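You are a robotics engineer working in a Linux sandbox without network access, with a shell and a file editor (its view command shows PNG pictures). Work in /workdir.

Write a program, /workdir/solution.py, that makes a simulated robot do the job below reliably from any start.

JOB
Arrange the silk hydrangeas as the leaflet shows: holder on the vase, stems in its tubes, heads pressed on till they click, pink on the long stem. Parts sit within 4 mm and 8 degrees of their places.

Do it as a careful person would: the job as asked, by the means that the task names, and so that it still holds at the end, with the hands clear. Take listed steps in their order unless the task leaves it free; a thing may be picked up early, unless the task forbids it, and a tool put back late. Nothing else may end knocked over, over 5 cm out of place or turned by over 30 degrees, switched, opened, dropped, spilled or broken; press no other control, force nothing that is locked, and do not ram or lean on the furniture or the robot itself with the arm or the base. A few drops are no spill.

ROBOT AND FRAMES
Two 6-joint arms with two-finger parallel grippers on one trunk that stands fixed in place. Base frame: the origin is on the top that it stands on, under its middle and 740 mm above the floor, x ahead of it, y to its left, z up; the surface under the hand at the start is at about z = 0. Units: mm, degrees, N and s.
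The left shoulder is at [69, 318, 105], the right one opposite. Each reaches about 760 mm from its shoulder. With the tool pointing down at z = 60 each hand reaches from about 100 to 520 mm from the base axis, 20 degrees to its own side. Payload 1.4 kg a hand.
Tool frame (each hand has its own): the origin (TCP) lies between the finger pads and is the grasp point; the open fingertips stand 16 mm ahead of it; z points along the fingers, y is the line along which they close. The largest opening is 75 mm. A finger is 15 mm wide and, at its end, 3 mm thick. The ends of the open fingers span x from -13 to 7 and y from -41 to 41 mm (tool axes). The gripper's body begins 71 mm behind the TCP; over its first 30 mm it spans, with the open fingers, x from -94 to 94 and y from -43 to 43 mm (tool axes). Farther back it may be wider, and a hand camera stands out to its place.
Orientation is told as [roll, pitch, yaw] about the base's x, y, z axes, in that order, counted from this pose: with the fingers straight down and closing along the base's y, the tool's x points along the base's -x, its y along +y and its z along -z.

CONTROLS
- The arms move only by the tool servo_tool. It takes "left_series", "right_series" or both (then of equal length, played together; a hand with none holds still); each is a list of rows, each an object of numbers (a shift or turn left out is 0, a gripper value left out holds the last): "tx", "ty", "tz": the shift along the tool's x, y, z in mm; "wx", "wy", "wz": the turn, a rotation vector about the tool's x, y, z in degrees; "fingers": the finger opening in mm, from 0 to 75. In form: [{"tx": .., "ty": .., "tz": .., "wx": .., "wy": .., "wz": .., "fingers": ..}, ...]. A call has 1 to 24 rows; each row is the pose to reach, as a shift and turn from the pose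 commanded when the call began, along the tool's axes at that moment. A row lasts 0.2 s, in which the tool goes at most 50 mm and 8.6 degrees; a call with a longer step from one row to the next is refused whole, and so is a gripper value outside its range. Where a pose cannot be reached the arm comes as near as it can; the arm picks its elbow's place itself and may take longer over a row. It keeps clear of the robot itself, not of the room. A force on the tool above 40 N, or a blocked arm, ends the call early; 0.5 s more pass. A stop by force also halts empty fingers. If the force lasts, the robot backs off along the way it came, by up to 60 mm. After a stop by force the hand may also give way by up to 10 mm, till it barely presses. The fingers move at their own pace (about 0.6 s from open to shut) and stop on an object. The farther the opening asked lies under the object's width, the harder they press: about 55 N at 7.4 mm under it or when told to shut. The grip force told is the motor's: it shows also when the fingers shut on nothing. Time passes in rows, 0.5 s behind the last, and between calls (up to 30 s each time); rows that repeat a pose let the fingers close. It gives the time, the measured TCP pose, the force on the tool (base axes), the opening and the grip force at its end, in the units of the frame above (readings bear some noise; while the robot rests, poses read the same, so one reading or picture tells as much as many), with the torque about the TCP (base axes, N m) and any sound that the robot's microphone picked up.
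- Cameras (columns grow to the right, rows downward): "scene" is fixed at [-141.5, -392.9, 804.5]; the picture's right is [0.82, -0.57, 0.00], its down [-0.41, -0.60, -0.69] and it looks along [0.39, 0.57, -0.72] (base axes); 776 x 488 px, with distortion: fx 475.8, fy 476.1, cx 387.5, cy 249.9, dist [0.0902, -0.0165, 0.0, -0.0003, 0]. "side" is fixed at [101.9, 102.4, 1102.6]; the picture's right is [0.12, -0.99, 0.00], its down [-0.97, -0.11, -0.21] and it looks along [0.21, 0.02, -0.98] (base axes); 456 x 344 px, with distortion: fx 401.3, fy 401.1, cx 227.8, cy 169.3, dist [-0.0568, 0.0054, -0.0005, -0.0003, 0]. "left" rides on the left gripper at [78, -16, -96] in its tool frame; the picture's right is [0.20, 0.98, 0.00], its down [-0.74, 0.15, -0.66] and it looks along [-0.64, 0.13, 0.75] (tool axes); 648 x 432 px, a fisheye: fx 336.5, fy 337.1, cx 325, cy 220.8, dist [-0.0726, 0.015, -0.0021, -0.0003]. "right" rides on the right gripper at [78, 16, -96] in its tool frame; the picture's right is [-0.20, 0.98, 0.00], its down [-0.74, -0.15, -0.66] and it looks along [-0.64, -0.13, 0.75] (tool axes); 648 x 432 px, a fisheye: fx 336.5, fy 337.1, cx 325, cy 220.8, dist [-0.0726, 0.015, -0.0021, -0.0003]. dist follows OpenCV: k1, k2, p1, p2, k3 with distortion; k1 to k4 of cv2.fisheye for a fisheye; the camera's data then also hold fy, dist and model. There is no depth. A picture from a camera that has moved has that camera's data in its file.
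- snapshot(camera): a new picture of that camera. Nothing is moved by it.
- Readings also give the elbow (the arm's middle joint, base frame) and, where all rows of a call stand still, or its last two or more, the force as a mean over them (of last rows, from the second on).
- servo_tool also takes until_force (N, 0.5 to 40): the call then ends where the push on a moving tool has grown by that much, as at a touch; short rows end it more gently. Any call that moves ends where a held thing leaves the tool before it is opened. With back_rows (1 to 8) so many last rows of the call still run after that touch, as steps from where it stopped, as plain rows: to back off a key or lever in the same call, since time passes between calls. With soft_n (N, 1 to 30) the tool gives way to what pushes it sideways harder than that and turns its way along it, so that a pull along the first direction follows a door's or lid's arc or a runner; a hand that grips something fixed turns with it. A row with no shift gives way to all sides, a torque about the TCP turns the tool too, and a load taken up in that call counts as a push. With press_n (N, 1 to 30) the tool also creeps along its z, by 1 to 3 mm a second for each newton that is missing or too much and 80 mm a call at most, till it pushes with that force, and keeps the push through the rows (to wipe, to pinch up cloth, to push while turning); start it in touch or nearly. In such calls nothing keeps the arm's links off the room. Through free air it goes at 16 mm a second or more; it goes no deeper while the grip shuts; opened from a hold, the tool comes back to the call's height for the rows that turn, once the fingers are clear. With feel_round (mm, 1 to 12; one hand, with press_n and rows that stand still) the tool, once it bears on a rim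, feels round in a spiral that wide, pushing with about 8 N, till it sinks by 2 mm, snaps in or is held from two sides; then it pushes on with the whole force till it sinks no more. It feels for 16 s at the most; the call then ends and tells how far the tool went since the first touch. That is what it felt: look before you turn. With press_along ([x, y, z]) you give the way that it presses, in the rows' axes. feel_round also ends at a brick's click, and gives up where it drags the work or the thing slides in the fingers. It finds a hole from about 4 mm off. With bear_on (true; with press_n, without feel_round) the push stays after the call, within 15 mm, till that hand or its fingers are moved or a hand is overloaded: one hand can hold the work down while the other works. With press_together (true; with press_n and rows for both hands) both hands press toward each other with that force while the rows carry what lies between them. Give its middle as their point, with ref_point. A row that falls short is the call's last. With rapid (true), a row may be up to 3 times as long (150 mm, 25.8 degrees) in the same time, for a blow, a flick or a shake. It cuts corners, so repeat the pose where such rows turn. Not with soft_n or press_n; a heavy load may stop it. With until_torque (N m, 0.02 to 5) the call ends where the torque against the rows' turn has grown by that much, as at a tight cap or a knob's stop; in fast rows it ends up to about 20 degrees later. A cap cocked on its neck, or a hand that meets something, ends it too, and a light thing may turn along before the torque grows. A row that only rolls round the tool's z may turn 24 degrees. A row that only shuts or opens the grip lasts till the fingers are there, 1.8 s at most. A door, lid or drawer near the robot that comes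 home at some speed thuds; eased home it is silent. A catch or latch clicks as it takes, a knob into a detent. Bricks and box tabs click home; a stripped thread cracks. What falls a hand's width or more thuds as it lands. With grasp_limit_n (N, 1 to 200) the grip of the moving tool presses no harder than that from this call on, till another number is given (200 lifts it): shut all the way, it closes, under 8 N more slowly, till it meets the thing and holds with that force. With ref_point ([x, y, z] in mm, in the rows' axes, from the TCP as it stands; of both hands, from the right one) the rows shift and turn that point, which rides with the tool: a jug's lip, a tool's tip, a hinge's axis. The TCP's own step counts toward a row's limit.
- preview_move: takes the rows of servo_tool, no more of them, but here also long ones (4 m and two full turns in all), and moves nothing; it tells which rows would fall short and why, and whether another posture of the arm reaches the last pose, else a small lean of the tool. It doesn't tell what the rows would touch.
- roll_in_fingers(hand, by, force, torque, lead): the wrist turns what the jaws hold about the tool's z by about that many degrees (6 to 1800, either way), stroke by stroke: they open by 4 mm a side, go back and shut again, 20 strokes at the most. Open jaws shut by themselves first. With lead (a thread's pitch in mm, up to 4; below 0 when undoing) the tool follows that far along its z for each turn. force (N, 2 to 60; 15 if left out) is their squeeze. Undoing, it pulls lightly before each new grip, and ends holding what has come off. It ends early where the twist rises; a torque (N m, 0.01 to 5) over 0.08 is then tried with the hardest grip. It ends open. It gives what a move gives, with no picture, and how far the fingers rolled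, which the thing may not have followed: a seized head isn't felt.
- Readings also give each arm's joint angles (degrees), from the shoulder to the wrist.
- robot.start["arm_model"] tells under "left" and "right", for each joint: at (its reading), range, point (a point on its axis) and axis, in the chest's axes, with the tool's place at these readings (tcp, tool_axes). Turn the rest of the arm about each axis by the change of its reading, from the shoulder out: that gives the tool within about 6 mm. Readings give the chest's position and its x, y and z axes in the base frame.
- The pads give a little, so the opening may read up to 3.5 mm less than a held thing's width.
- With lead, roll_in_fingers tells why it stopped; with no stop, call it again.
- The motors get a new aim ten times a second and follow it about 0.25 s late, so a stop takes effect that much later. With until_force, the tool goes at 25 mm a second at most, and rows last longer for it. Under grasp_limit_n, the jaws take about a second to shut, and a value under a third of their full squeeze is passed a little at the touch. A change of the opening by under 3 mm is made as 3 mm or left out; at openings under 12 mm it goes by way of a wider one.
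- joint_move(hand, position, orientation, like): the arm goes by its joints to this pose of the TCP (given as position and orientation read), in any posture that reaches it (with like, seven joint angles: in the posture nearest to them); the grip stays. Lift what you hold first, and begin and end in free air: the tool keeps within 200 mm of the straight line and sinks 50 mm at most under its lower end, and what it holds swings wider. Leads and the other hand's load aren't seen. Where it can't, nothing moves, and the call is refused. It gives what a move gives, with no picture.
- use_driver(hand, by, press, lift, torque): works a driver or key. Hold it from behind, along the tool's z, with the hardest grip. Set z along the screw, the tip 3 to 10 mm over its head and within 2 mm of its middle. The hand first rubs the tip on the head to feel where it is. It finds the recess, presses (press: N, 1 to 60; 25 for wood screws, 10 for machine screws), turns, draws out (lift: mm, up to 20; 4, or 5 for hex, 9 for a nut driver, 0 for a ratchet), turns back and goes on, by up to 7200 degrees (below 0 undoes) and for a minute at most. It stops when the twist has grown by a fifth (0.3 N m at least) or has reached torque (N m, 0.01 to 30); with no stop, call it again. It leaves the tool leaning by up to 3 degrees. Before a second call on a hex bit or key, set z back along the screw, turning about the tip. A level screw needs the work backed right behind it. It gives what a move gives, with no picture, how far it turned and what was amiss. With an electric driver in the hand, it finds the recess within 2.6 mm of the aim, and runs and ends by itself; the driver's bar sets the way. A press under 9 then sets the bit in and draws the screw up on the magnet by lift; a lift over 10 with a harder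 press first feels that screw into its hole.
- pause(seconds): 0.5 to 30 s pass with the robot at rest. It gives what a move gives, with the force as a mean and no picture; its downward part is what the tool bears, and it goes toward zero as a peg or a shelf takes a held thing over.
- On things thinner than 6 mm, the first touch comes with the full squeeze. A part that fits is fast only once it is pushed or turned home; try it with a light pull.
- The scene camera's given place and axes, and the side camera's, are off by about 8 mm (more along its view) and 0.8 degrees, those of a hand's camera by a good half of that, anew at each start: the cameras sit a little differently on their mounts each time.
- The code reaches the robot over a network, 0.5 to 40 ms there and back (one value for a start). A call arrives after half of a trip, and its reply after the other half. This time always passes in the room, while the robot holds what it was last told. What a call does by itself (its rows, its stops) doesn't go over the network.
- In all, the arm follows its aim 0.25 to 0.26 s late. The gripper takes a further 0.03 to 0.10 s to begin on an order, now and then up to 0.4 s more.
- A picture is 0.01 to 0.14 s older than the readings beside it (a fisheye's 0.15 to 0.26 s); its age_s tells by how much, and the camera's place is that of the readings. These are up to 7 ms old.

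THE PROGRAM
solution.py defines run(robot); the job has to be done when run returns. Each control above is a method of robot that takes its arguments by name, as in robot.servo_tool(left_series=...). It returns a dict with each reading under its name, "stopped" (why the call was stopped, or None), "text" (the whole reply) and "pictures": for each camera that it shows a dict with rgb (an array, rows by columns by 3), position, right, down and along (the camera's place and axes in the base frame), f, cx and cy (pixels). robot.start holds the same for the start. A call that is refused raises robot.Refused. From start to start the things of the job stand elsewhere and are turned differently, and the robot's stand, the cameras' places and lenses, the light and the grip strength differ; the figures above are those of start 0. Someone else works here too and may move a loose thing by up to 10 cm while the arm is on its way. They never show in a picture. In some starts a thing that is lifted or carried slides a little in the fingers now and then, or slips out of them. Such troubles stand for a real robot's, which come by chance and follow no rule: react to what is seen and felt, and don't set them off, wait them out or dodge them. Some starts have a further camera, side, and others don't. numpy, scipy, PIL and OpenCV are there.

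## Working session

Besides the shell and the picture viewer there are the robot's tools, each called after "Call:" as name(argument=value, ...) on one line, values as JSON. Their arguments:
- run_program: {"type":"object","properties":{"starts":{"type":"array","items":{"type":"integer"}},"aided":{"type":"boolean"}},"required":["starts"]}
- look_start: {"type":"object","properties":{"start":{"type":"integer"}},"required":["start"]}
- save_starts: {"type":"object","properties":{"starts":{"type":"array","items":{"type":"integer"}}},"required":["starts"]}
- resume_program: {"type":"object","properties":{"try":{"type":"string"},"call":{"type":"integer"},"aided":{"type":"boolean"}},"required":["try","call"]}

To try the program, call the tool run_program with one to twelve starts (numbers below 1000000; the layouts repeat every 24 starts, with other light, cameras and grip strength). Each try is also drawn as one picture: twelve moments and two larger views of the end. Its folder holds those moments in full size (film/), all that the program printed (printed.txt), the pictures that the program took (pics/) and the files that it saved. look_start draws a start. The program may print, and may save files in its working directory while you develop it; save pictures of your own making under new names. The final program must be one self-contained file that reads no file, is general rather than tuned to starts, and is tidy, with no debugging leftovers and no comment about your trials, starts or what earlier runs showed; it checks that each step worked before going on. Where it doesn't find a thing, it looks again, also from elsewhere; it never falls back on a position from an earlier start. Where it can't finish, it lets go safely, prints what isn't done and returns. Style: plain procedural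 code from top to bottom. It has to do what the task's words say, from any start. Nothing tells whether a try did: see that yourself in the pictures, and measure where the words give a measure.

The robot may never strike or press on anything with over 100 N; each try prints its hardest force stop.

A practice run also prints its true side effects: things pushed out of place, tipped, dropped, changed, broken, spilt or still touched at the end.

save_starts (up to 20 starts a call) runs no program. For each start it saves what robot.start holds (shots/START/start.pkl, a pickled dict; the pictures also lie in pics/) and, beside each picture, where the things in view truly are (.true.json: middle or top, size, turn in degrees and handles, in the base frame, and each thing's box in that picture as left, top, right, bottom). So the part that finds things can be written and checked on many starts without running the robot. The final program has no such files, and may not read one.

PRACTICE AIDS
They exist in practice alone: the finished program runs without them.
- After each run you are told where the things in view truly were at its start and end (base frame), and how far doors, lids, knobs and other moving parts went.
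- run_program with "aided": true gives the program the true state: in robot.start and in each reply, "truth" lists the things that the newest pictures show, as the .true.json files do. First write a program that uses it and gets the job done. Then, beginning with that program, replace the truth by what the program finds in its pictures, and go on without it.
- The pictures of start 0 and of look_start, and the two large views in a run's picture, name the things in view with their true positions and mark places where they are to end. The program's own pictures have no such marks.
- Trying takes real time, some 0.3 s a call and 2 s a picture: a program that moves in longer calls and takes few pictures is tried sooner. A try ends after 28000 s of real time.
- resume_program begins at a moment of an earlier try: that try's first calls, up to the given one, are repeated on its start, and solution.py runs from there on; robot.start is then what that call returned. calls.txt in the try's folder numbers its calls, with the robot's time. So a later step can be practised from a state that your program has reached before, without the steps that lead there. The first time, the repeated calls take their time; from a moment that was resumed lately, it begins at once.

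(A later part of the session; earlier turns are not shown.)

```bash
cd /workdir && cat src/70_plan.py
```

```text
# ---------------------------------------------------------------- choosing how to hold a part

STAND_OFF, APPROACH = 60.0, 22.0  # of the hand from a part, and of a part from the mouth of its place


def grips(kind, pose, count):
    """Random poses of a kind in the tool's axes, and what speaks against each.

    A few come from the part's lower end or hold a stem by its foot, which will only do for a stopover.
    """
    roll, lean, twist, aside = dice.uniform(0, 360, count), dice.uniform(-100, 100, count), 0, np.ones(count)
    unusual = dice.random(count) < (0.4 if pose[2, 2] < -0.2 else 0.1)
    lean += 180 * unusual
    if kind.bloom:
        held, depth, twist = shift(z=kind.bloom), np.zeros(count), dice.uniform(-70, 70, count)
        costs = (twist / 60) ** 2
    elif kind is HOLDER:
        held, depth, costs = dice.choice(TUBES, count) @ shift(z=-9), dice.uniform(2, 8, count), 0
    else:
        along, depth = dice.uniform(58, min(kind.length - 20, 100), count), dice.uniform(3, 10, count)
        along = np.where(unusual & (dice.random(count) < 0.6), dice.uniform(10, 28, count), along)
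        held, aside, costs = shift(z=along), dice.uniform(-3, 4, count), abs(along - 60) / 40
        costs += 1.5 * (lean > -55) * (lean < 25) * (kind.length - along < 50)  # the collar lies between the pads
        level = np.degrees(np.arctan2(pose[2, 1], pose[2, 0])) + 180 * (roll > 180) + dice.normal(0, 5, count)
        roll = np.where(dice.random(count) < 0.3, level, roll)
    tools = held @ spin("z", roll) @ spin("y", 180 + lean) @ spin("z", twist) @ shift(aside)
    tips = carry_balls(pose @ tools, hand_balls(world.arms[0], kind.opening)[:10])
    sunk = ground_under(kind, pose) - (tips[..., 2] - tips[..., 3]).min(1)
    depth = np.maximum(depth, (sunk - 0.5) / np.maximum(-(pose @ tools)[:, 2, 2], 0.2))
    costs += np.where(depth < 14, ((depth - 4) / 7) ** 2 + ((aside - 1) / 5) ** 2, np.inf)
    return inv(tools @ shift(z=-depth)), costs + unusual


def ground_under(kind, pose):
    """The height of what a part rests on, or of a board if it is higher up."""
    balls = carry_balls(pose, kind.balls)
    return np.minimum((balls[..., 2] - balls[..., 3]).min(-1), FLOOR + 5)


def seats(part, count):
    """Random poses in which the part sits in its place, and what speaks against each."""
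    seat = part.support.pose @ part.seat
    if is_head(part.kind):
        tilts = dice.uniform(0, 5, count) * (dice.random(count) < 0.5)
        turns = spin("z", dice.uniform(0, 360, (2, count)))
        return seat @ turns[0] @ spin("y", tilts) @ turns[1], (tilts / 3) ** 2
    if part.kind is HOLDER:  # one tube leans away from the robot, as in the leaflet
        turns = dice.normal(size=count) * 20
        seat = frame(seat[:3, 3], seat[:3, 2], heading(0)) @ spin("z", 120 * dice.integers(3, size=count))
        return seat @ spin("z", turns), (turns / 12) ** 2
    anyhow = dice.random(count) < 0.3  # the leaves point outward, or else the stem is turned afterwards
    turns = np.where(anyhow, dice.uniform(-180, 180, count), 0)
    return seat @ spin("z", turns), anyhow * (5 + abs(turns) / 60)


def resting_places(part, leans, count, slack):
    """Random poses just above free spots of the table, from which the part has to tip by about slack to rest."""
    spots = np.c_[dice.uniform(170, 480, 3000), dice.uniform(-550, 550, 3000), np.full(3000, 30), np.zeros(3000)]
    spots = spots[on_table(spots[:, :3], 70) & (gaps(spots, np.vstack(surroundings(world.arms[0], [part])[2:])) > 65)]
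    spots = dice.choice(spots[:, :3], count)
    turns, tilts = spin("z", dice.uniform(0, 360, (3, count))), slack * abs(dice.normal(size=count))
    poses = turns[0] @ spin("x", tilts) @ turns[1] @ spin("y", dice.choice(leans, count))
    poses = poses if is_stem(part.kind) else poses @ turns[2]
    balls = carry_balls(poses, part.kind.balls)
    spots[:, 2] = FLOOR + tilts / 4 - (balls[..., 2] - balls[..., 3]).min(1)
    spots[:, :2] -= carry(poses, part.kind.core[None, :3])[:, 0, :2]
    return lifted(poses, spots), norm(spots - core_of(part), axis=1) / 300 + tilts / 8


def way_out(pose):
    """A part that stands, perhaps in or on another, goes along its axis; one that lies goes straight up."""
    return np.where(pose[..., 2:3, 2] > 0.85, pose[..., :3, 2], UP)


def stations(grip, pose, rise):
    """The tool's poses at a part, drawn back from it, and with the part raised."""
    tool = pose @ inv(grip)
    return np.stack([tool, tool @ shift(z=-STAND_OFF), lifted(tool, rise * way_out(pose))], -3)


def room_at(arm, part, pose, q):
    """The least free distance for taking or leaving a part at a pose, with the arm at its stations.

    There is none if something else would be between the fingers as well.
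    """
    q, around = np.concatenate([q, (q[:, :1] + q[:, 1:2]) / 2], 1), surroundings(arm, [part], parked=True)
    room = clearances(arm, q, part.kind.opening, around, ground_under(part.kind, pose)[:, None, None] + 6).min((1, 2))
    pinched = gaps(arm_balls(arm, q[:, 0], part.kind.thickness)[:, :10], np.vstack(around)).min(1) < 0
    return np.where(pinched, -1, room)


def room_in_hand(arm, kind, grip):
    """The least free distance between a part and the open hand that comes to take it."""
    own = carry_balls(grip, kind.balls)
    room = np.min([gaps(hand_balls(arm, kind.opening) - [0, 0, back, 0], own).min(-1) for back in (0, 12, 25)], 0)
    fits = gaps(hand_balls(arm, kind.thickness + 9), own).min(-1) > -1
    return np.where(fits & (gaps(hand_balls(arm, 0) - [0, 0, STAND_OFF, 0], own).min(-1) > 6), room + 3, -1)


def reach(arm, kind, grip, pose):
    """The joint angles at the stations, and their least distance from a limit."""
    q = joints_for(arm, stations(grip, pose, kind.depth + APPROACH))
    return q, leeway(arm, q).min(1)


def choose(part, pose, goals, goal_costs, strict=3.0):
    """The best arm, grip and goal for a part that lies at a pose, or that is held if the pose is None."""
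    kind, count, best = part.kind, len(goals), None
    for arm in world.arms if pose is not None else [part.arm]:
        grip, costs, ends = np.broadcast_to(part.pose, goals.shape), goal_costs, [goals]
        if pose is not None:
            grip, costs = grips(kind, pose, count)
            for failed in (plan for plan in part.tried if plan.arm is arm):
                costs += 1.5 * np.exp(-(norm(to_step(inv(failed.grip) @ grip), axis=1) / 25) ** 2)
            usable = np.flatnonzero((reach(arm, kind, grip, pose)[1] > strict) & (costs < np.inf))
            if len(usable) == 0:
                continue
            picks = dice.choice(usable, count)
            grip, costs, ends = grip[picks], costs[picks] + goal_costs, [goals, np.broadcast_to(pose, goals.shape)]
        q, free = zip(*(reach(arm, kind, grip, end) for end in ends))
        free = np.min(free, 0)
        if is_head(kind):  # a push leads the joints' commands on
            lead = lead_for(q[0][:, 0], grip[:, :3, 3], -goals[:, :3, 2])
            free, costs = np.minimum(free, leeway(arm, q[0][:, 0] + 18 * lead) + 3), costs + dot(lead, lead) / 2
        costs = costs + 8 / (free.clip(0) + 1) + 0.6 * (grip[:, 0, 3] < 0)
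        order = np.argsort(np.where(free > strict, costs, np.inf))[:np.sum(free > strict)]
        order = order[(np.arange(len(order)) < 500) | (dice.random(len(order)) * len(order) < 2000)]
        neighbours = np.vstack(surroundings(arm, [part, part.support], parked=True))
        for batch in (order[k:k + 100] for k in range(0, len(order), 100)):
            if best is not None and costs[batch[0]] + 1.2 > best.cost:
                break
            rooms = [room_at(arm, part, end[batch], joints[batch]) for end, joints in zip(ends, q)]
            rooms.append(gaps(carry_balls(goals[batch], kind.balls), neighbours).min(1))
            rooms += [] if pose is None else [room_in_hand(arm, kind, grip[batch])]
            totals = costs[batch] + sum(np.where(room > 0.6 * strict, 6 / (1 + room.clip(0)), np.inf) for room in rooms)
            if totals.min() < (np.inf if best is None else best.cost):
                k = batch[totals.argmin()]
                best = Record(arm=arm, grip=grip[k], goal=goals[k], cost=totals.min())
    return best


def stopover(part, dearest=np.inf):
    """A plan to lay the part down, if possible so that it can be taken from there to its place; or None."""
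    best = None
    for attempt, lean in enumerate(np.resize(part.kind.rests, 14)):
        plan = choose(part, part.pose if part.arm is None else None, *resting_places(part, [lean], 4000, attempt))
        if plan is not None:
            onward = choose(part, plan.goal, *seats(part, 8000))
            cost = max(plan.cost, onward.cost) if onward else 50 + plan.cost + lean / 10
            if cost < dearest:
                best, dearest = plan, cost
        if best is not None and dearest < 4 + attempt / 2:
            break
    return best


def hemmed_in(part):
    """Whether other things leave no room to take a part."""
    return choose(part, part.pose, *resting_places(part, part.kind.rests, 20000, 50)) is None


def plan_for(part):
    """How to take a loose part: straight to its place, unless that is cramped and a stopover is easier."""
    plan = choose(part, part.pose, *seats(part, 20000))
    if plan is None or plan.cost > 5:
        plan = stopover(part, np.inf if plan is None else plan.cost - 1) or plan
    if plan is None:
        raise Setback(f"no grip brings the {part.kind.name} to its place")
    return plan
```

```bash
cd /workdir && cat src/65_look.py src/50_path.py
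```

```text
# ---------------------------------------------------------------- taking a closer look

def viewpoints(arm, points, axes, eyes, nearest):
    """Postures and their costs, best first, from which a hand with shut fingers sees the points well:
    from near, across the axes (columns), and from another side than the given eyes do."""
    count, middle = 3000, points.mean(0)
    ways = heading(dice.uniform(0, 360, count), dice.uniform(0, 75, count))
    ranges = nearest * dice.uniform(1, 1.7, count) ** 2
    cameras = (frame(middle + ways * ranges[:, None], -ways, dice.normal(size=(count, 3)))
               @ spin("x", dice.uniform(-22, 0, count)) @ spin("y", dice.uniform(-25, 25, count)))
    q = joints_for(arm, cameras @ inv(arm.mount @ from_step(arm.calibration[3])))
    pixels = project(arm.sample, carry(arm.sample.camera @ inv(cameras), points))
    good = (leeway(arm, q) > 5) & pick(cv2.erode(np.uint8(arm.sample.clear), np.ones((41, 41))), pixels).all(1)
    q, ways, ranges, cameras = q[good], ways[good], ranges[good], cameras[good]
    known = 0.1 * np.eye(3) + sum((np.eye(3) - np.outer(unit(eye - middle), unit(eye - middle)))
                                  * (200 / norm(eye - middle)) ** 2 for eye in eyes)
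    blur = inv(known + (np.eye(3) - ways[:, :, None] * ways[:, None]) * (200 / ranges[:, None, None]) ** 2)
    costs = np.sqrt(np.trace(blur, axis1=1, axis2=2)) + ranges / 200 + 2 * ((ways @ axes.reshape(3, -1)) ** 4).sum(1)
    costs += abs(q - true_joints(arm)).max(1) / 250
    around = surroundings(arm)
    best = np.argsort(costs)[:300]
    eyes, screens = cameras[best, :3, 3], broadened(np.vstack(around)) * [1, 1, 1, 1.15]
    costs[best] += 3 * np.mean([hidden(eyes, point, [], screens) | behind_leaflet(point, eyes) for point in points], 0)
    best = best[clearances(arm, q[best], 0, around, floor()).min(1) > 24]
    return sorted(((costs[k], arm, q[k]) for k in best), key=lambda option: option[0])


def shut_fingers(arm):
    """Shuts an empty hand, but not while a part may lie between its fingers."""
    if arm.width > 2:
        if gaps(arm_balls(arm, true_joints(arm), 0), np.vstack(surroundings(arm)[3:])).min() < 2:
            park(arm)
        hold(arm, 1, fingers=0)


def look(arms, points, axes=np.zeros(3), views=(), nearest=140):
    """Takes a picture of the points that adds the most to the given ones, with one of the arms."""
    eyes = [view.camera[:3, 3] for view in views]
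    for farther in (1, 1.2, 1.4):
        options = [option for arm in arms for option in viewpoints(arm, points, axes, eyes, nearest * farther)[:3]]
        for _, arm, q in sorted(options, key=lambda option: option[0]):
            shut_fingers(arm)
            if go(arm, q):
                return snapshot(arm)
        for arm in arms:
            park(arm)
    raise Setback("no hand gets a clear view")


def free_arms():
    return [arm for arm in world.arms if arm.held is None]


def look_at(part):
    """New pictures of a part from two sides, across its axis; from three of a head that may be turned any way."""
    kind, pose, views = part.kind, pose_of(part), []
    points, tumbled = carry(pose, kind.sights), is_head(kind) and not upright(part)
    for _ in range(2 + tumbled):
        views.append(look(free_arms(), points, pose[:3, 2] * (0.3 if kind is VASE or tumbled else 1), views, 160))
    return views


def lose(part):
    """Notes that a part is no longer where it was thought to be."""
    part.place = core_of(part)
    if part.arm is not None:
        part.arm.held = None
    part.pose = part.arm = None


def locate(part):
    """Looks at a loose part. If it is not where it was, looks round there, and then all over the table."""
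    views = [] if part.pose is None else look_at(part)
    if views and confirm(part, views):
        return
    if views:
        lose(part)
    cells = MAP[::10, ::10].reshape(-1, 3)
    cells = dice.permutation(cells[on_table(cells, 60) & (cells[:, 0] < 560)])
    distances, seen = 0 if part.place is None else norm(cells - part.place * [1, 1, 0], axis=1), np.zeros(len(cells))
    for attempt in range(10):
        spot = cells[np.argmin(seen + distances / 250)]
        seen += norm(cells - spot, axis=1) < 140
        try:
            for _ in range(2):
                views.append(look(free_arms(), spot + ring(6, 80, 20, 0)[:, :3], views=views[-1:], nearest=250))
            if search(part, views[-8:], part.place if attempt < 3 else None) > 0.25 and confirm(part, look_at(part)):
                return
        except Setback as setback:
            print(f"Looking elsewhere: {setback}.")
        part.pose, views = None, views[-8:]
    raise Setback(f"the {part.kind.name} is not to be seen")


def locate_vase():
    """Once the holder is on the vase, the two and all that is in them can only have been moved as one."""
    vase, holder = world.parts[:2]
    if not holder.done:
        return locate(vase)
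    if confirm(holder, look_at(holder), 8):
        return
    posy = [(part, inv(vase.pose) @ part.pose) for part in known_parts() if part.done or part is vase]
    whole = Record(balls=np.vstack([carry_balls(pose, part.kind.balls) for part, pose in posy]), core=VASE.core,
                   colours=np.concatenate([part.kind.colours for part, _ in posy]), colour=PURPLE, bulk=VASE.bulk,
                   freedom=(1, 1, 0, 0, 0, 1))
    views, place = [], vase.pose
    for _ in range(3):
        views.append(look(free_arms(), carry(place, ring(6, 110, 0, 0)[:, :3]), views=views, nearest=280))
    for part, _ in posy:
        part.pose = None
    guesses = place @ from_step(dice.uniform(-1, 1, (600, 6)) * [110, 110, 0, 0, 0, 40])
    found, score = best_pose(whole, guesses, evidence(vase, views), 12)
    for part, pose in posy:
        part.pose = (found if score > 0.2 else place) @ pose


def find_parts():
    """Looks round, calibrates the arms, and finds the leaflet, the table and what the pictures show of the parts."""
    survey = look_round()
    find_leaflet(calibrate(survey), survey)
    map_table(survey)
    find_sockets(survey)
    for kind in (VASE, HOLDER, PINK_HEAD, WHITE_HEAD, WHITE_HEAD, SHORT_STEM, SHORT_STEM, SHORT_STEM):
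        part = Record(kind=kind, pose=None, place=None, arm=None, support=None, tried=[], offers=0,
                      clicked=False, done=False)
        world.parts.append(part)
        if search(part, survey) < 0.28:
            part.pose = None
        elif kind is VASE:
            measure([part], showing(part.pose[:3, 3], survey), 3)
            level(part, survey)


def identify(stem):
    """Tells whether a stem is long or short, with a further picture that shows well beyond both its ends."""
    locate(stem)
    pose, readings = stem.pose, []
    views = stem.views + [look(free_arms(), carry(pose, np.outer([-35, 47, 130], UP)), pose[:3, 2], stem.views)]
    for kind in (LONG_STEM, SHORT_STEM):
        stem.kind, stem.pose = kind, pose
        if confirm(stem, views):
            readings.append((stem.merit, kind, stem.pose))
    if not readings:
        raise Setback("a stem has moved")
    _, stem.kind, stem.pose = max(readings, key=lambda reading: reading[0])


# ---------------------------------------------------------------- free ways

FLOOR = 10.0  # just over the boards that the parts come on
REST, PARK = np.array([(0.0, -5, 100, 60, 0, 0), (25, -30, 80, 80, 0, 0)])


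def surroundings(arm, skip=(), parked=False):
    """A set of balls for each thing that the arm has to keep off, but for the table and the leaflet.

    The other arm counts where it is and where it is about to go, or else as parked.
    """
    idle = other(arm)
    partner = arm_balls(idle, mirrored(idle, PARK) if parked else true_joints(idle), idle.width)
    things = [partner + [0, 0, 0, world.gap], idle.claim, MAST_BALLS + [0, 0, 0, 10], world.sockets]
    return things + [balls_of(part) for part in known_parts()
                     if part is not arm.held and not any(part is s for s in skip)]


def floor():
    """The height that the hands keep above; it is greater while a part's place is unknown."""
    return FLOOR if sum(part.pose is not None or part.clicked for part in world.parts) == 8 else 112.0


def leaflet_gaps(balls):
    """The leaflet counts as a wedge behind its sloping face."""
    across, _, off = np.moveaxis(carry(inv(world.leaflet.pose), balls[..., :3]), -1, 0)
    outside = np.stack([off, abs(across) - world.leaflet.half_width, balls[..., 2] - world.leaflet.top], -1)
    return norm(np.maximum(outside, 0), axis=-1) + np.minimum(outside.max(-1), 0) - balls[..., 3]


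def behind_leaflet(points, eyes):
    """Whether the leaflet's face stands between points and eyes."""
    across, _, normal, middle = world.leaflet.pose[:3].T
    near, far = (dot(end - middle, normal)[..., None] for end in (eyes, points))
    cut = eyes + (points - eyes) * near / (near - far + 1e-9)
    within = (abs(dot(cut - middle, across)) < world.leaflet.half_width) & (cut[..., 2] < world.leaflet.top)
    return within & (near * far < 0)[..., 0]


def clearances(arm, q, width, around, lowest, load=None):
    """At each posture, the free distances from the floor, the leaflet and the arm's own trunk, and from each thing
    around for the trunk, the rest of the arm and the load. Fingertips may come 10 mm nearer to the floor."""
    balls = arm_balls(arm, q, width)
    limbs, trunk = balls[..., :-TRUNK_COUNT, :], balls[..., -TRUNK_COUNT:, :]
    held = carry_balls(tool_at(arm, q), np.zeros((0, 4)) if load is None else load)
    moving = np.concatenate([limbs, held], -2)
    hand = np.concatenate([limbs[..., :-len(WRIST_BALLS) - len(FORE_BALLS), :], held], -2)
    height = moving[..., 2] - moving[..., 3] - lowest
    height[..., :10] += 10
    free = [height, leaflet_gaps(moving), gaps(hand, trunk) - 8]
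    for thing in around:
        free += [gaps(trunk, thing) + 30, gaps(limbs, thing), gaps(held, thing)]
    return np.stack([each.min(-1, initial=999) for each in free], -1)


def load_of(arm):
    return None if arm.held is None else carry_balls(arm.held.pose, arm.held.kind.balls)


def find_way(arm, goal, margin=22.0):
    """Corners of a high, free way in joint space; near its ends it may keep as little room as they have."""
    start, around, load = true_joints(arm), surroundings(arm), load_of(arm)
    weights, offset = np.array([7, 7, 6, 4, 3.5, 2.5]), arm.calibration[0]
    ends = clearances(arm, np.array([start, goal]), arm.width, around, floor(), load) - 2
    if ends[1].min() < -8:
        return None
    heights, best, found = tool_at(arm, np.array([start, goal]))[:, 2, 3] - 12, None, 0
    for attempt in range(900):
        shares = np.sort(dice.uniform(0, 1, min(attempt, 1 + attempt % 2)))[:, None]
        reach = min(0.15 + attempt / 150, 1) * np.array([20, 25, 25, 35, 25, 30])
        vias = start + shares * (goal - start) + reach * (dice.normal(size=(len(shares), 6)) - [0, .6, 0, .3, 0, 0])
        corners = np.vstack([start, np.clip(vias, LOWEST + 4 + offset, HIGHEST - 4 + offset), goal])
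        along = np.r_[0, np.cumsum(norm(np.diff(corners, axis=0) * weights, axis=1) + 1e-6)]
        if best is not None and along[-1] > best[0]:
            found += 0.1
        else:
            for spacing in (90, 12):
                marks = np.linspace(0, along[-1], int(along[-1] / spacing) + 3)
                way = np.stack([np.interp(marks, along, column) for column in corners.T], 1)
                gone = np.c_[marks, along[-1] - marks]
                if (leeway(arm, way).min() < min(leeway(arm, way[[0, -1]]).min(), 3) - 1
                        or np.any(tool_at(arm, way)[:, 2, 3] < (heights + 0.25 * gone).min(1).clip(0, 140))
                        or np.any(clearances(arm, way, arm.width, around, floor(), load)
                                  < (ends + 0.08 * gone[..., None]).min(1).clip(None, margin))):
                    break
            else:
                best, found = (along[-1], corners[1:]), found + (1 if attempt else 9)
        if found >= 3:
            break


def go(arm, goal, settle=4):
    """Moves to true joint angles if there is a way. Returns whether there was."""
    for _ in range(3):
        way = None if np.isnan(goal).any() else find_way(arm, goal)
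        if way is None:
            break
        if sweep(arm, way, 32.0 if arm.held is None else 24.0, settle):
            return True
        keep_apart()
    return False


def travel(arm, goal, settle=4):
    if not go(arm, goal, settle):
        raise Setback(f"the {arm.name} arm has no free way")


def mirrored(arm, q):
    return q * [arm.side, 1, 1, 1, arm.side, arm.side]


def park(arm):
    if abs(true_joints(arm) - mirrored(arm, PARK)).max() > 4:
        travel(arm, mirrored(arm, PARK), settle=0)
    if arm.adrift:
        reset_command(arm)


def make_room(arm, postures):
    """Keeps the other arm off some postures of this one. Returns whether it could stay where it is."""
    idle, claim = other(arm), arm_balls(arm, postures, arm.width + 20).reshape(-1, 4)
    stays = gaps(arm_balls(idle, true_joints(idle), idle.width), claim).min() > 10 + world.gap
    if not stays:
        park(idle)
    arm.claim = claim
    return stays


# ---------------------------------------------------------------- fine moves

JOINT_SETS = np.arange(1, 64)[:, None] >> np.arange(6) & 1
FIRMEST = 27  # newtons


def errors_and_slopes(arm, grip, goal):
    """How far a frame that rides with the tool is off its goal, and how each joint changes that."""
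    errors = to_step(inv(goal) @ tool_at(arm, true_joints(arm) + 0.01 * np.eye(7, 6, -1)) @ grip)
    return errors[0], (errors[1:] - errors[0]) / 0.01


def nudge(arm, grip, goal, weights):
    """One step against friction. As each joint lands a little off, only those that are worth it move."""
    errors, slopes = (weights * x for x in errors_and_slopes(arm, grip, goal))
    options = JOINT_SETS[:, :, None] * slopes
    moves = -np.linalg.solve(options @ options.swapaxes(1, 2) + 0.08 * np.eye(6), options @ errors[:, None])[..., 0]
    left = errors + moves @ slopes
    move = moves[np.argmin(dot(left, left) + JOINT_SETS @ (0.12 ** 2 * dot(slopes, slopes)))]
    way, start, q = np.sign(move), arm.q, true_joints(arm) + move
    slot = (way > 0).astype(int), np.arange(6)
    lag = arm.droop + np.where(way == 0, 0.7 * (arm.sent - start - arm.droop), arm.lag[slot])
    motors = np.where(way == 0, start, q - misreading(arm.calibration, q, way))
    shares = np.linspace(0, 1, 2 + int(abs(move).max()))[:, None]
    send(arm, np.clip(np.vstack([start + shares * (motors - start), motors]) + lag, LOWEST, HIGHEST))
    short = abs(way) * (motors - arm.q)
    arm.lag[slot] = np.clip(arm.lag[slot] + 0.2 * short.clip(-0.3, 0.3), LAG[slot] - 0.4, LAG[slot] + 0.4)
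    arm.droop = np.clip(arm.droop + 0.7 * (short - short.clip(-0.25, 0.25)), -1.5, 1.5)


def creep(arm, grip, goal, pace=10.0, within=1.2):
    """Brings a frame that rides with the tool straight to its goal, minding the way across its z the most.

    Returns how far it has stayed off.
    """
    start = tool_of(arm) @ grip
    whole, weights = to_step(inv(start) @ goal), np.array([1, 1, 0.45, 0.5, 0.5, 0.35])
    count = int(max(norm(whole[:3]), 2 * norm(whole[3:])) / pace) + 1
    for k in range(1, count + 1):
        stage = start @ from_step(whole * k / count)
        for _ in range(5):
            nudge(arm, grip, stage, weights)
            off = to_step(inv(stage) @ tool_of(arm) @ grip)
            if norm(off * weights) < (within if k == count else within + 0.2 * pace):
                break
        else:
            if norm(off[:3]) > 3:
                break
    return to_step(inv(goal) @ tool_of(arm) @ grip)


def press(arm, point, direction):
    """Gives ever firmer pushes at a point of the tool, until one is heard to click.

    The joints give unequally, so each is led by its share of the load, and what strays aside is taken back.
    """
    line = frame(carry(tool_of(arm), point[None])[0], direction, heading(0))
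    grip, base, lead = inv(tool_of(arm)) @ line, arm.q, lead_for(arm.q, point, direction)
    slopes, resting = errors_and_slopes(arm, grip, line)[1], 0
    make_room(arm, true_joints(arm) + np.outer([0, 0.5, 1], FIRMEST * lead))
    for force in range(3, FIRMEST + 1, 3):
        before, resting = resting, min(force, 9)
        loads = np.r_[before:force:1.5, force, force, force:resting:-3, resting]
        send(arm, np.clip(base + loads[:, None] * lead, LOWEST, HIGHEST))
        off = to_step(inv(line) @ tool_of(arm) @ grip)
        if arm.held.clicked or norm(off[:2]) > 8 or off[2] > 9 + 0.5 * force:
            break
        base = base - np.linalg.solve(slopes.T, off * [0.5, 0.5, 0, 0.3, 0.3, 0.3])
    send(arm, np.linspace(arm.sent, arm.q, 6)[1:])
```

```bash
cd /workdir && cat src/80_handle.py src/00_head.py src/20_arm.py
```

```text
# ---------------------------------------------------------------- taking a part and leaving it

def draw_back(arm, opening):
    """Opens the fingers and takes them straight away from what lay between them."""
    part = arm.held
    if part is not None:
        part.pose, part.arm, arm.held = pose_of(part), None, None
    hold(arm, 2, fingers=opening)
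    arm.droop = np.zeros(6)
    creep(arm, np.eye(4), tool_of(arm) @ shift(z=-STAND_OFF), 15, 3)


def shut_on(part, arm, tool):
    """Shuts the fingers at a pose; a little higher if they catch on the edge of a board."""
    kind = part.kind
    for rise in (0, 2, 4):
        if norm(creep(arm, np.eye(4), lifted(tool, rise * UP))[:3]) > 3.5:
            break
        hold(arm, 3, fingers=0, grasp_limit_n=kind.squeeze)
        if arm.width < 0.45 * kind.thickness:
            break
        if arm.width < 1.2 * kind.thickness + 2:
            return
        hold(arm, 2, fingers=kind.opening)
    raise Setback(f"the fingers missed the {kind.name}")


def take(part, plan):
    """Shuts the fingers on a part, after looking once more that it is still there."""
    arm, kind = plan.arm, part.kind
    part.tried.append(plan)
    park(other(arm))
    travel(arm, joints_for(arm, part.pose @ inv(plan.grip) @ shift(z=-STAND_OFF)))
    hold(arm, 2, fingers=kind.opening)
    view = snapshot(arm)
    if coverage(part, evidence(part, [view])) < 0.4 or not confirm(part, part.views + [view], 1):
        raise Setback(f"the {kind.name} has moved")
    try:
        shut_on(part, arm, part.pose @ inv(plan.grip))
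    except Setback:
        draw_back(arm, kind.opening)
        raise
    if upright(part):  # a head's peg stays behind
        world.sockets = np.vstack([world.sockets, (*part.pose[:2, 3], 22, 8)])
    part.pose, part.arm, arm.held, part.offers = inv(tool_of(arm)) @ part.pose, arm, part, 0


def slipped(part):
    return part.arm.width < 0.3 * part.kind.thickness


def see_in_hand(part):
    """Looks how a part lies in the fingers; with the other hand as well if it has slid."""
    views = [snapshot(part.arm)]
    if slipped(part) or not (confirm(part, views, 1.5) or confirm(part, views + look_at(part), 12)):
        raise Setback(f"the {part.kind.name} has slipped in the fingers")


def lift(part):
    """Raises a gripped part clear of what it rested on."""
    pose = pose_of(part)
    creep(part.arm, part.pose, lifted(pose, (part.kind.depth + APPROACH) * way_out(pose)), 6, 2)
    see_in_hand(part)


def lay_down(part, plan=None):
    """Lets go of a part just above the table; without a plan, in whichever pose comes nearest to resting."""
    arm = part.arm
    plan = plan or choose(part, None, *resting_places(part, part.kind.rests, 20000, 50), 1.0)
    if plan is None:
        raise Setback(f"there is no spot to lay the {part.kind.name} down")
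    park(other(arm))
    travel(arm, joints_for(arm, stations(part.pose, plan.goal, part.kind.depth + APPROACH)[2]))
    creep(arm, part.pose, plan.goal)
    draw_back(arm, part.kind.opening)
    part.tried = []


# ---------------------------------------------------------------- putting a part in its place

def sight(part, watching=False):
    """Measures a part together with its support, from two sides. A hand may be watching already."""
    entry = part.support.pose @ part.seat @ shift(z=part.kind.depth)
    points = carry(entry, np.outer([-20, 0, 15, 40], UP))
    views = [snapshot(other(part.arm))] if watching else []
    while len(views) < 2:
        views.append(look(free_arms(), points, entry[:3, 2], views))
    if part.arm is not None:
        views.append(snapshot(part.arm))
    for each in (part, part.support):
        if not any(confirm(each, views, reach) and each.fit > 0.35 for reach in (1.5 if watching else 4, 12)):
            raise Setback(f"the {each.kind.name} is not where it should be")
    measure([part, part.support], views, 1.5)


def misfit(part):
    """How far a part is off its place: sideways, lengthways, in tilt and, for a stem, in turn."""
    pose = inv(part.support.pose @ part.seat) @ pose_of(part)
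    turn = turn_of(pose) if is_stem(part.kind) else 0
    return np.array([norm(pose[:2, 3]), abs(pose[2, 3]), angle(pose[:3, 2], UP), abs(turn)])


def line_up(part, turn):
    """Brings a held part just over the mouth of its place. Returns the pose that it is to go on to."""
    arm, kind, watching = part.arm, part.kind, False
    for attempt in range(6):
        sight(part, watching)
        goal = part.support.pose @ part.seat @ turn
        if choose(part, None, goal[None], np.zeros(1), 0.5) is None:
            raise Setback(f"the {kind.name} lies badly in the fingers")
        watching = make_room(arm, joints_for(arm, stations(part.pose, goal, kind.depth + APPROACH)))
        off = to_step(inv(goal @ shift(z=kind.depth + 5)) @ pose_of(part))
        left = creep(arm, part.pose, goal @ shift(z=kind.depth + 5), 10, 0.8)
        if norm(off[:2]) < 2 and abs(off[2]) < 4 and norm(off[3:5]) < 3 + attempt and norm(left[:2]) < 1.5:
            return goal
    raise Setback(f"the {kind.name} does not line up")


def press_on(head):
    """Pushes toward the middle of the vase's foot, so that the vase cannot tip."""
    sight(head)
    if np.any(misfit(head)[:2] > [3.5, 8.5]):
        raise Setback(f"the {head.kind.name} has missed the pin")
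    foot = world.parts[0].pose[:3, 3] - VASE_HEIGHT * UP
    press(head.arm, head.pose[:3, 3], unit(foot - pose_of(head)[:3, 3]))
    if not head.clicked:
        raise Setback(f"the {head.kind.name} did not click")


def put_in(part, plan):
    """A head is pressed on. The others are let go just short of their place, and settle into it."""
    arm, kind = part.arm, part.kind
    q = joints_for(arm, stations(part.pose, plan.goal, kind.depth + APPROACH))
    park(other(arm))
    travel(arm, q[2])
    make_room(arm, q)
    above = tool_of(arm)
    try:
        goal = line_up(part, inv(part.support.pose @ part.seat) @ plan.goal)
        left = creep(arm, part.pose, goal @ shift(z=8 if is_stem(kind) else 4), 3, 0.9)
        if left[2] > 0.4 * kind.depth:
            raise Setback(f"the {kind.name} does not go in")
        if is_head(kind):
            press_on(part)
    except Setback:
        if not part.clicked:
            creep(arm, part.pose, pose_of(part) @ shift(z=(inv(pose_of(part)) @ above @ part.pose)[2, 3]), 6, 2)
            raise
    draw_back(arm, kind.opening)
    part.tried = []


def twist(stem):
    """Turns a gripped stem in its tube until its leaves point outward."""
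    try:
        see_in_hand(stem)
        pose = pose_of(stem)
        creep(stem.arm, stem.pose, pose @ spin("z", -turn_of(inv(stem.support.pose @ stem.seat) @ pose)), 5, 0.7)
    finally:
        draw_back(stem.arm, stem.kind.opening)


"""Arranges the silk hydrangeas: holder on the vase, stems in its tubes, heads on the stems.

The hands first look over the table and calibrate both arms from those pictures. Each part is then
found by its colour, measured by its outline, picked up by whichever arm can bring it to its place,
and lined up there while the other hand watches from the side.

Lengths are in mm and angles in degrees. A pose is a 4 x 4 matrix; most functions take stacks.
"""
from types import SimpleNamespace as Record

import cv2
import numpy as np
from numpy.linalg import inv, norm
from scipy import ndimage, sparse
from scipy.sparse.linalg import spsolve
from scipy.spatial.transform import Rotation

UP = np.array([0.0, 0.0, 1.0])
world = Record()
dice = np.random.default_rng(1)


class Setback(Exception):
    """A step did not work out; it may be tried again."""


# ---------------------------------------------------------------- the arms

LOWEST = np.array([-148.0, -88, 22, -88, -84, -118])
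HIGHEST = np.array([148.0, 118, 175, 88, 84, 118])
TOOL = spin("y", 180) @ shift(44, 0, 166.3)
LAG = np.array([(-.36, -1.1, -.92, -.85, -.58, -.55), (.38, .84, .7, .78, .58, .55)])  # command less angle, either way
STIFFNESS = np.radians([80, 80, 80, 10, 10, 10])  # N m per degree
GAP = 10.0  # kept between the arms, besides what is kept from all things
PLAY = np.array([0.17, 0.1, 0.1, 0.1, 0.09, 0.08])
WEIGHTS = [(link, centre, -9.81 * kg * UP) for link, centre, kg in (
    (1, (0, 0, 132), 1.3), (2, (122, 0, 30), 0.9), (3, (0, 0, -37), 0.45), (4, (0, 0, 0), 0.35),
    (5, (-39, 0, -106), 0.8))]

# An arm's calibration: joint offsets, sag per N m, play, camera mount and foot; usual values, spread.
USUAL = np.array([[0] * 6, [0, .04, .04, .2, .6, .05], [.17, .1, .1, .1, .13, .08], [0] * 6, [0] * 6])
SPREAD = np.array([[1.5, 1, 1, 2.5, 2.5, 2.5], [.01, .02, .02, .2, .3, .2], [.03] * 6,
                   [5, 5, 5, .35, .35, .35], [2.5, 2.5, 2.5, .3, .3, .01]])


def new_arm(name):
    side = 1 if name == "left" else -1
    mount = frame([78.2, -16.2 * side, -96.35], [-0.6422, 0.1333 * side, 0.7549],
                  [0.2031 * side, 0.9792, 0])
    return Record(name=name, side=side, home=shift(60, 300 * side, 105), mount=mount,
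                  calibration=USUAL.astype(float), q=None, sent=None, pull=np.zeros(6), lag=LAG.copy(),
                  droop=np.zeros(6), adrift=True, held=None, claim=np.zeros((0, 4)), cast=0.0)


def links(q):
    """Poses of the turret, upper arm, forearm, two wrist links and tool, from the arm's foot."""
    turret = spin("z", q[..., 0])
    upper = turret @ shift(20) @ spin("y", q[..., 1])
    fore = upper @ shift(0, 0, 264) @ spin("y", q[..., 2] - 90)
    wrist = fore @ shift(245, 0, 60) @ spin("y", q[..., 3] - 90)
    palm = wrist @ shift(0, 0, -74) @ spin("x", -q[..., 4])
    return turret, upper, fore, wrist, palm, palm @ spin("z", -q[..., 5]) @ TOOL


def solve_joints(foot, tool):
    """The joint angles for a tool pose; NaN where it is too far off."""
    flange = inv(foot) @ tool @ inv(TOOL)
    turret = np.degrees(np.arctan2(flange[..., 1, 3], flange[..., 0, 3]))
    m = spin("z", -turret) @ flange
    pitch = np.arctan2(m[..., 0, 2], m[..., 2, 2])
    out, up = m[..., 0, 3] - 20 + 74 * np.sin(pitch), m[..., 2, 3] + 74 * np.cos(pitch)
    fore = np.hypot(245, 60)
    cosine = (out ** 2 + up ** 2 - 264 ** 2 - fore ** 2) / (2 * 264 * fore)
    bend = np.arccos(np.where(abs(cosine) <= 1, cosine, np.nan))
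    shoulder = np.arctan2(out, up) - np.arctan2(fore * np.sin(bend), 264 + fore * np.cos(bend))
    elbow = bend + np.arctan2(60, 245)
    return np.degrees(np.stack([
        np.radians(turret), shoulder, elbow, pitch + np.pi - shoulder - elbow,
        np.arcsin(np.clip(m[..., 1, 2], -1, 1)), -np.arctan2(m[..., 1, 0], m[..., 1, 1])], -1))


def joint_torques(q, loads):
    """What forces put on each joint, in N m. Each load names its link, a point in that link's axes and a force."""
    poses = turret, upper, fore, wrist, palm, tool = links(q)
    places = [link[..., :3, 3] for link in (turret, upper, fore, wrist, palm, palm)]
    axes = [UP, upper[..., :3, 1], fore[..., :3, 1], wrist[..., :3, 1], -palm[..., :3, 0], tool[..., :3, 2]]
    torques = np.zeros(q.shape)
    for link, point, force in loads:
        point = carry(poses[link], np.asarray(point)[..., None, :])[..., 0, :]
        for j in range(link + 1):
            torques[..., j] += dot(np.cross(point - places[j], force), axes[j]) / 1000
    return torques


def misreading(calibration, q, pull):
    """True joint angles less the read ones. Weight, or else the last motion, takes up a joint's play."""
    offset, sag, play = np.moveaxis(calibration, -2, 0)[:3]
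    torque = joint_torques(q, WEIGHTS)
    return offset + sag * torque + play * np.tanh(25 * torque - 2 * pull)


def lead_for(q, point, direction):
    """How far each joint's command has to lead to push with one newton at a point of the tool."""
    return joint_torques(q, [(5, point, direction)]) / STIFFNESS


def foot_of(arm):
    return arm.home @ from_step(arm.calibration[4])


def true_joints(arm):
    return arm.q + misreading(arm.calibration, arm.q, arm.pull)


def tool_at(arm, q):
    return foot_of(arm) @ links(q)[-1]


def joints_for(arm, tool):
    return solve_joints(foot_of(arm), tool)


def leeway(arm, q):
    """How far the true joint angles are from the nearest limit, or from bringing the hand over the turret's axis."""
    motors, pitches = q - arm.calibration[0], np.radians(np.cumsum(q[..., 1:4], -1))
    out = np.sin(pitches) @ [264, 245, 74] - 60 * np.cos(pitches[..., 1]) + 20
    return np.nan_to_num(np.minimum(np.minimum(motors - LOWEST, HIGHEST - motors).min(-1), out / 4 - 10), nan=-99)


def tool_of(arm):
    return tool_at(arm, true_joints(arm))


def other(arm):
    return world.arms[world.arms[0] is arm]


def take_readings(reply):
    """Notes each arm's motor angles, and at which end of its play each joint rests."""
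    world.readings = reply
    for arm in world.arms:
        tool = shift(*reply[arm.name + "_position"])
        tool[:3, :3] = Rotation.from_euler("xyz", reply[arm.name + "_orientation"], degrees=True).as_matrix()
        tool = tool @ spin("y", 180)
        read = np.delete(np.array(reply[arm.name + "_joint angles"], float), 2) - [0, 0, 0, 0, 90, 0]
        read[[0, 4, 5]] *= -arm.side
        solved = solve_joints(arm.home, tool)
        q = np.where(abs(solved - read) < 0.2, (solved + read) / 2, read)
        if arm.q is not None:
            arm.pull = np.clip(arm.pull + (q - arm.q) / PLAY, -1, 1)
        arm.q, arm.sent = q, q if arm.sent is None else arm.sent
        arm.width = reply[arm.name + "_gripper_width"]


def send(arm, path, fingers=None, preview=False, **options):
    """Plays a list of motor angles, one row each. Returns False where a preview finds that rows would fall short."""
    for first in range(0, len(path), 24):
        part = np.array(path[first:first + 24])
        steps = to_step(inv(links(arm.sent)[-1]) @ links(part)[-1])
        rows = [dict(zip(("tx", "ty", "tz", "wx", "wy", "wz"), step.tolist())) for step in steps]
        series = {arm.name + "_series": rows if fingers is None else [dict(row, fingers=fingers) for row in rows]}
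        try:
            if preview and "fall short" in world.robot.preview_move(**series)["text"]:
                return False
            reply = world.robot.servo_tool(**series, **options)
        except world.robot.Refused as refusal:
            raise Setback(f"the {arm.name} arm refused a move: {refusal}")
        if arm.held is not None and is_head(arm.held.kind):
            arm.held.clicked |= any(sound in str(reply.get("heard")) for sound in ("snap", "click"))
        cut_short = reply["stopped"] or "out of reach" in reply["text"]
        arm.sent = None if cut_short else part[-1]
        take_readings(reply)
        if cut_short:
            arm.adrift = True
            keep_apart()
            raise Setback(f"the {arm.name} arm was stopped: {reply['stopped'] or 'out of reach'}")
    return True


def keep_apart():
    """The robot has its own idea of how near its arms may come, so the gap grows whenever it balks."""
    world.gap = min(world.gap + 10, 4 * GAP)


def reset_command(arm):
    """Rows count from the last command, which is unknown after a stop. A move to the pose read makes it known."""
    position, orientation, like = (world.readings[f"{arm.name}_{name}"]
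                                   for name in ("position", "orientation", "joint angles"))
    try:
        reply = world.robot.joint_move(hand=arm.name, position=position, orientation=orientation, like=like)
    except world.robot.Refused:
        return
    arm.sent, arm.adrift = arm.q, False
    take_readings(reply)


def hold(arm, rows=3, **options):
    send(arm, [arm.sent] * rows, **options)


def sweep(arm, corners, pace=32.0, settle=0):
    """Moves through true joint angles, straight in joint space and at most pace mm a row. Returns whether it could."""
    path, start = [], arm.sent
    for corner in corners:
        end = np.clip(corner - misreading(arm.calibration, corner, 0), LOWEST, HIGHEST)
        tools = links(np.linspace(start, end, 21))[-1]
        steps = to_step(inv(tools[:-1]) @ tools[1:])
        effort = 20 * max(norm(steps[:, :3], axis=1).max(), 4.2 * norm(steps[:, 3:], axis=1).max())
        share = np.linspace(0, 1, int(1.3 * effort / pace) + 3)[1:, None]
        path += list(start + (end - start) * (share - 0.3 * np.sin(2 * np.pi * share) / (2 * np.pi)))
        start = end
    return send(arm, path + [start] * settle, preview=True)
```

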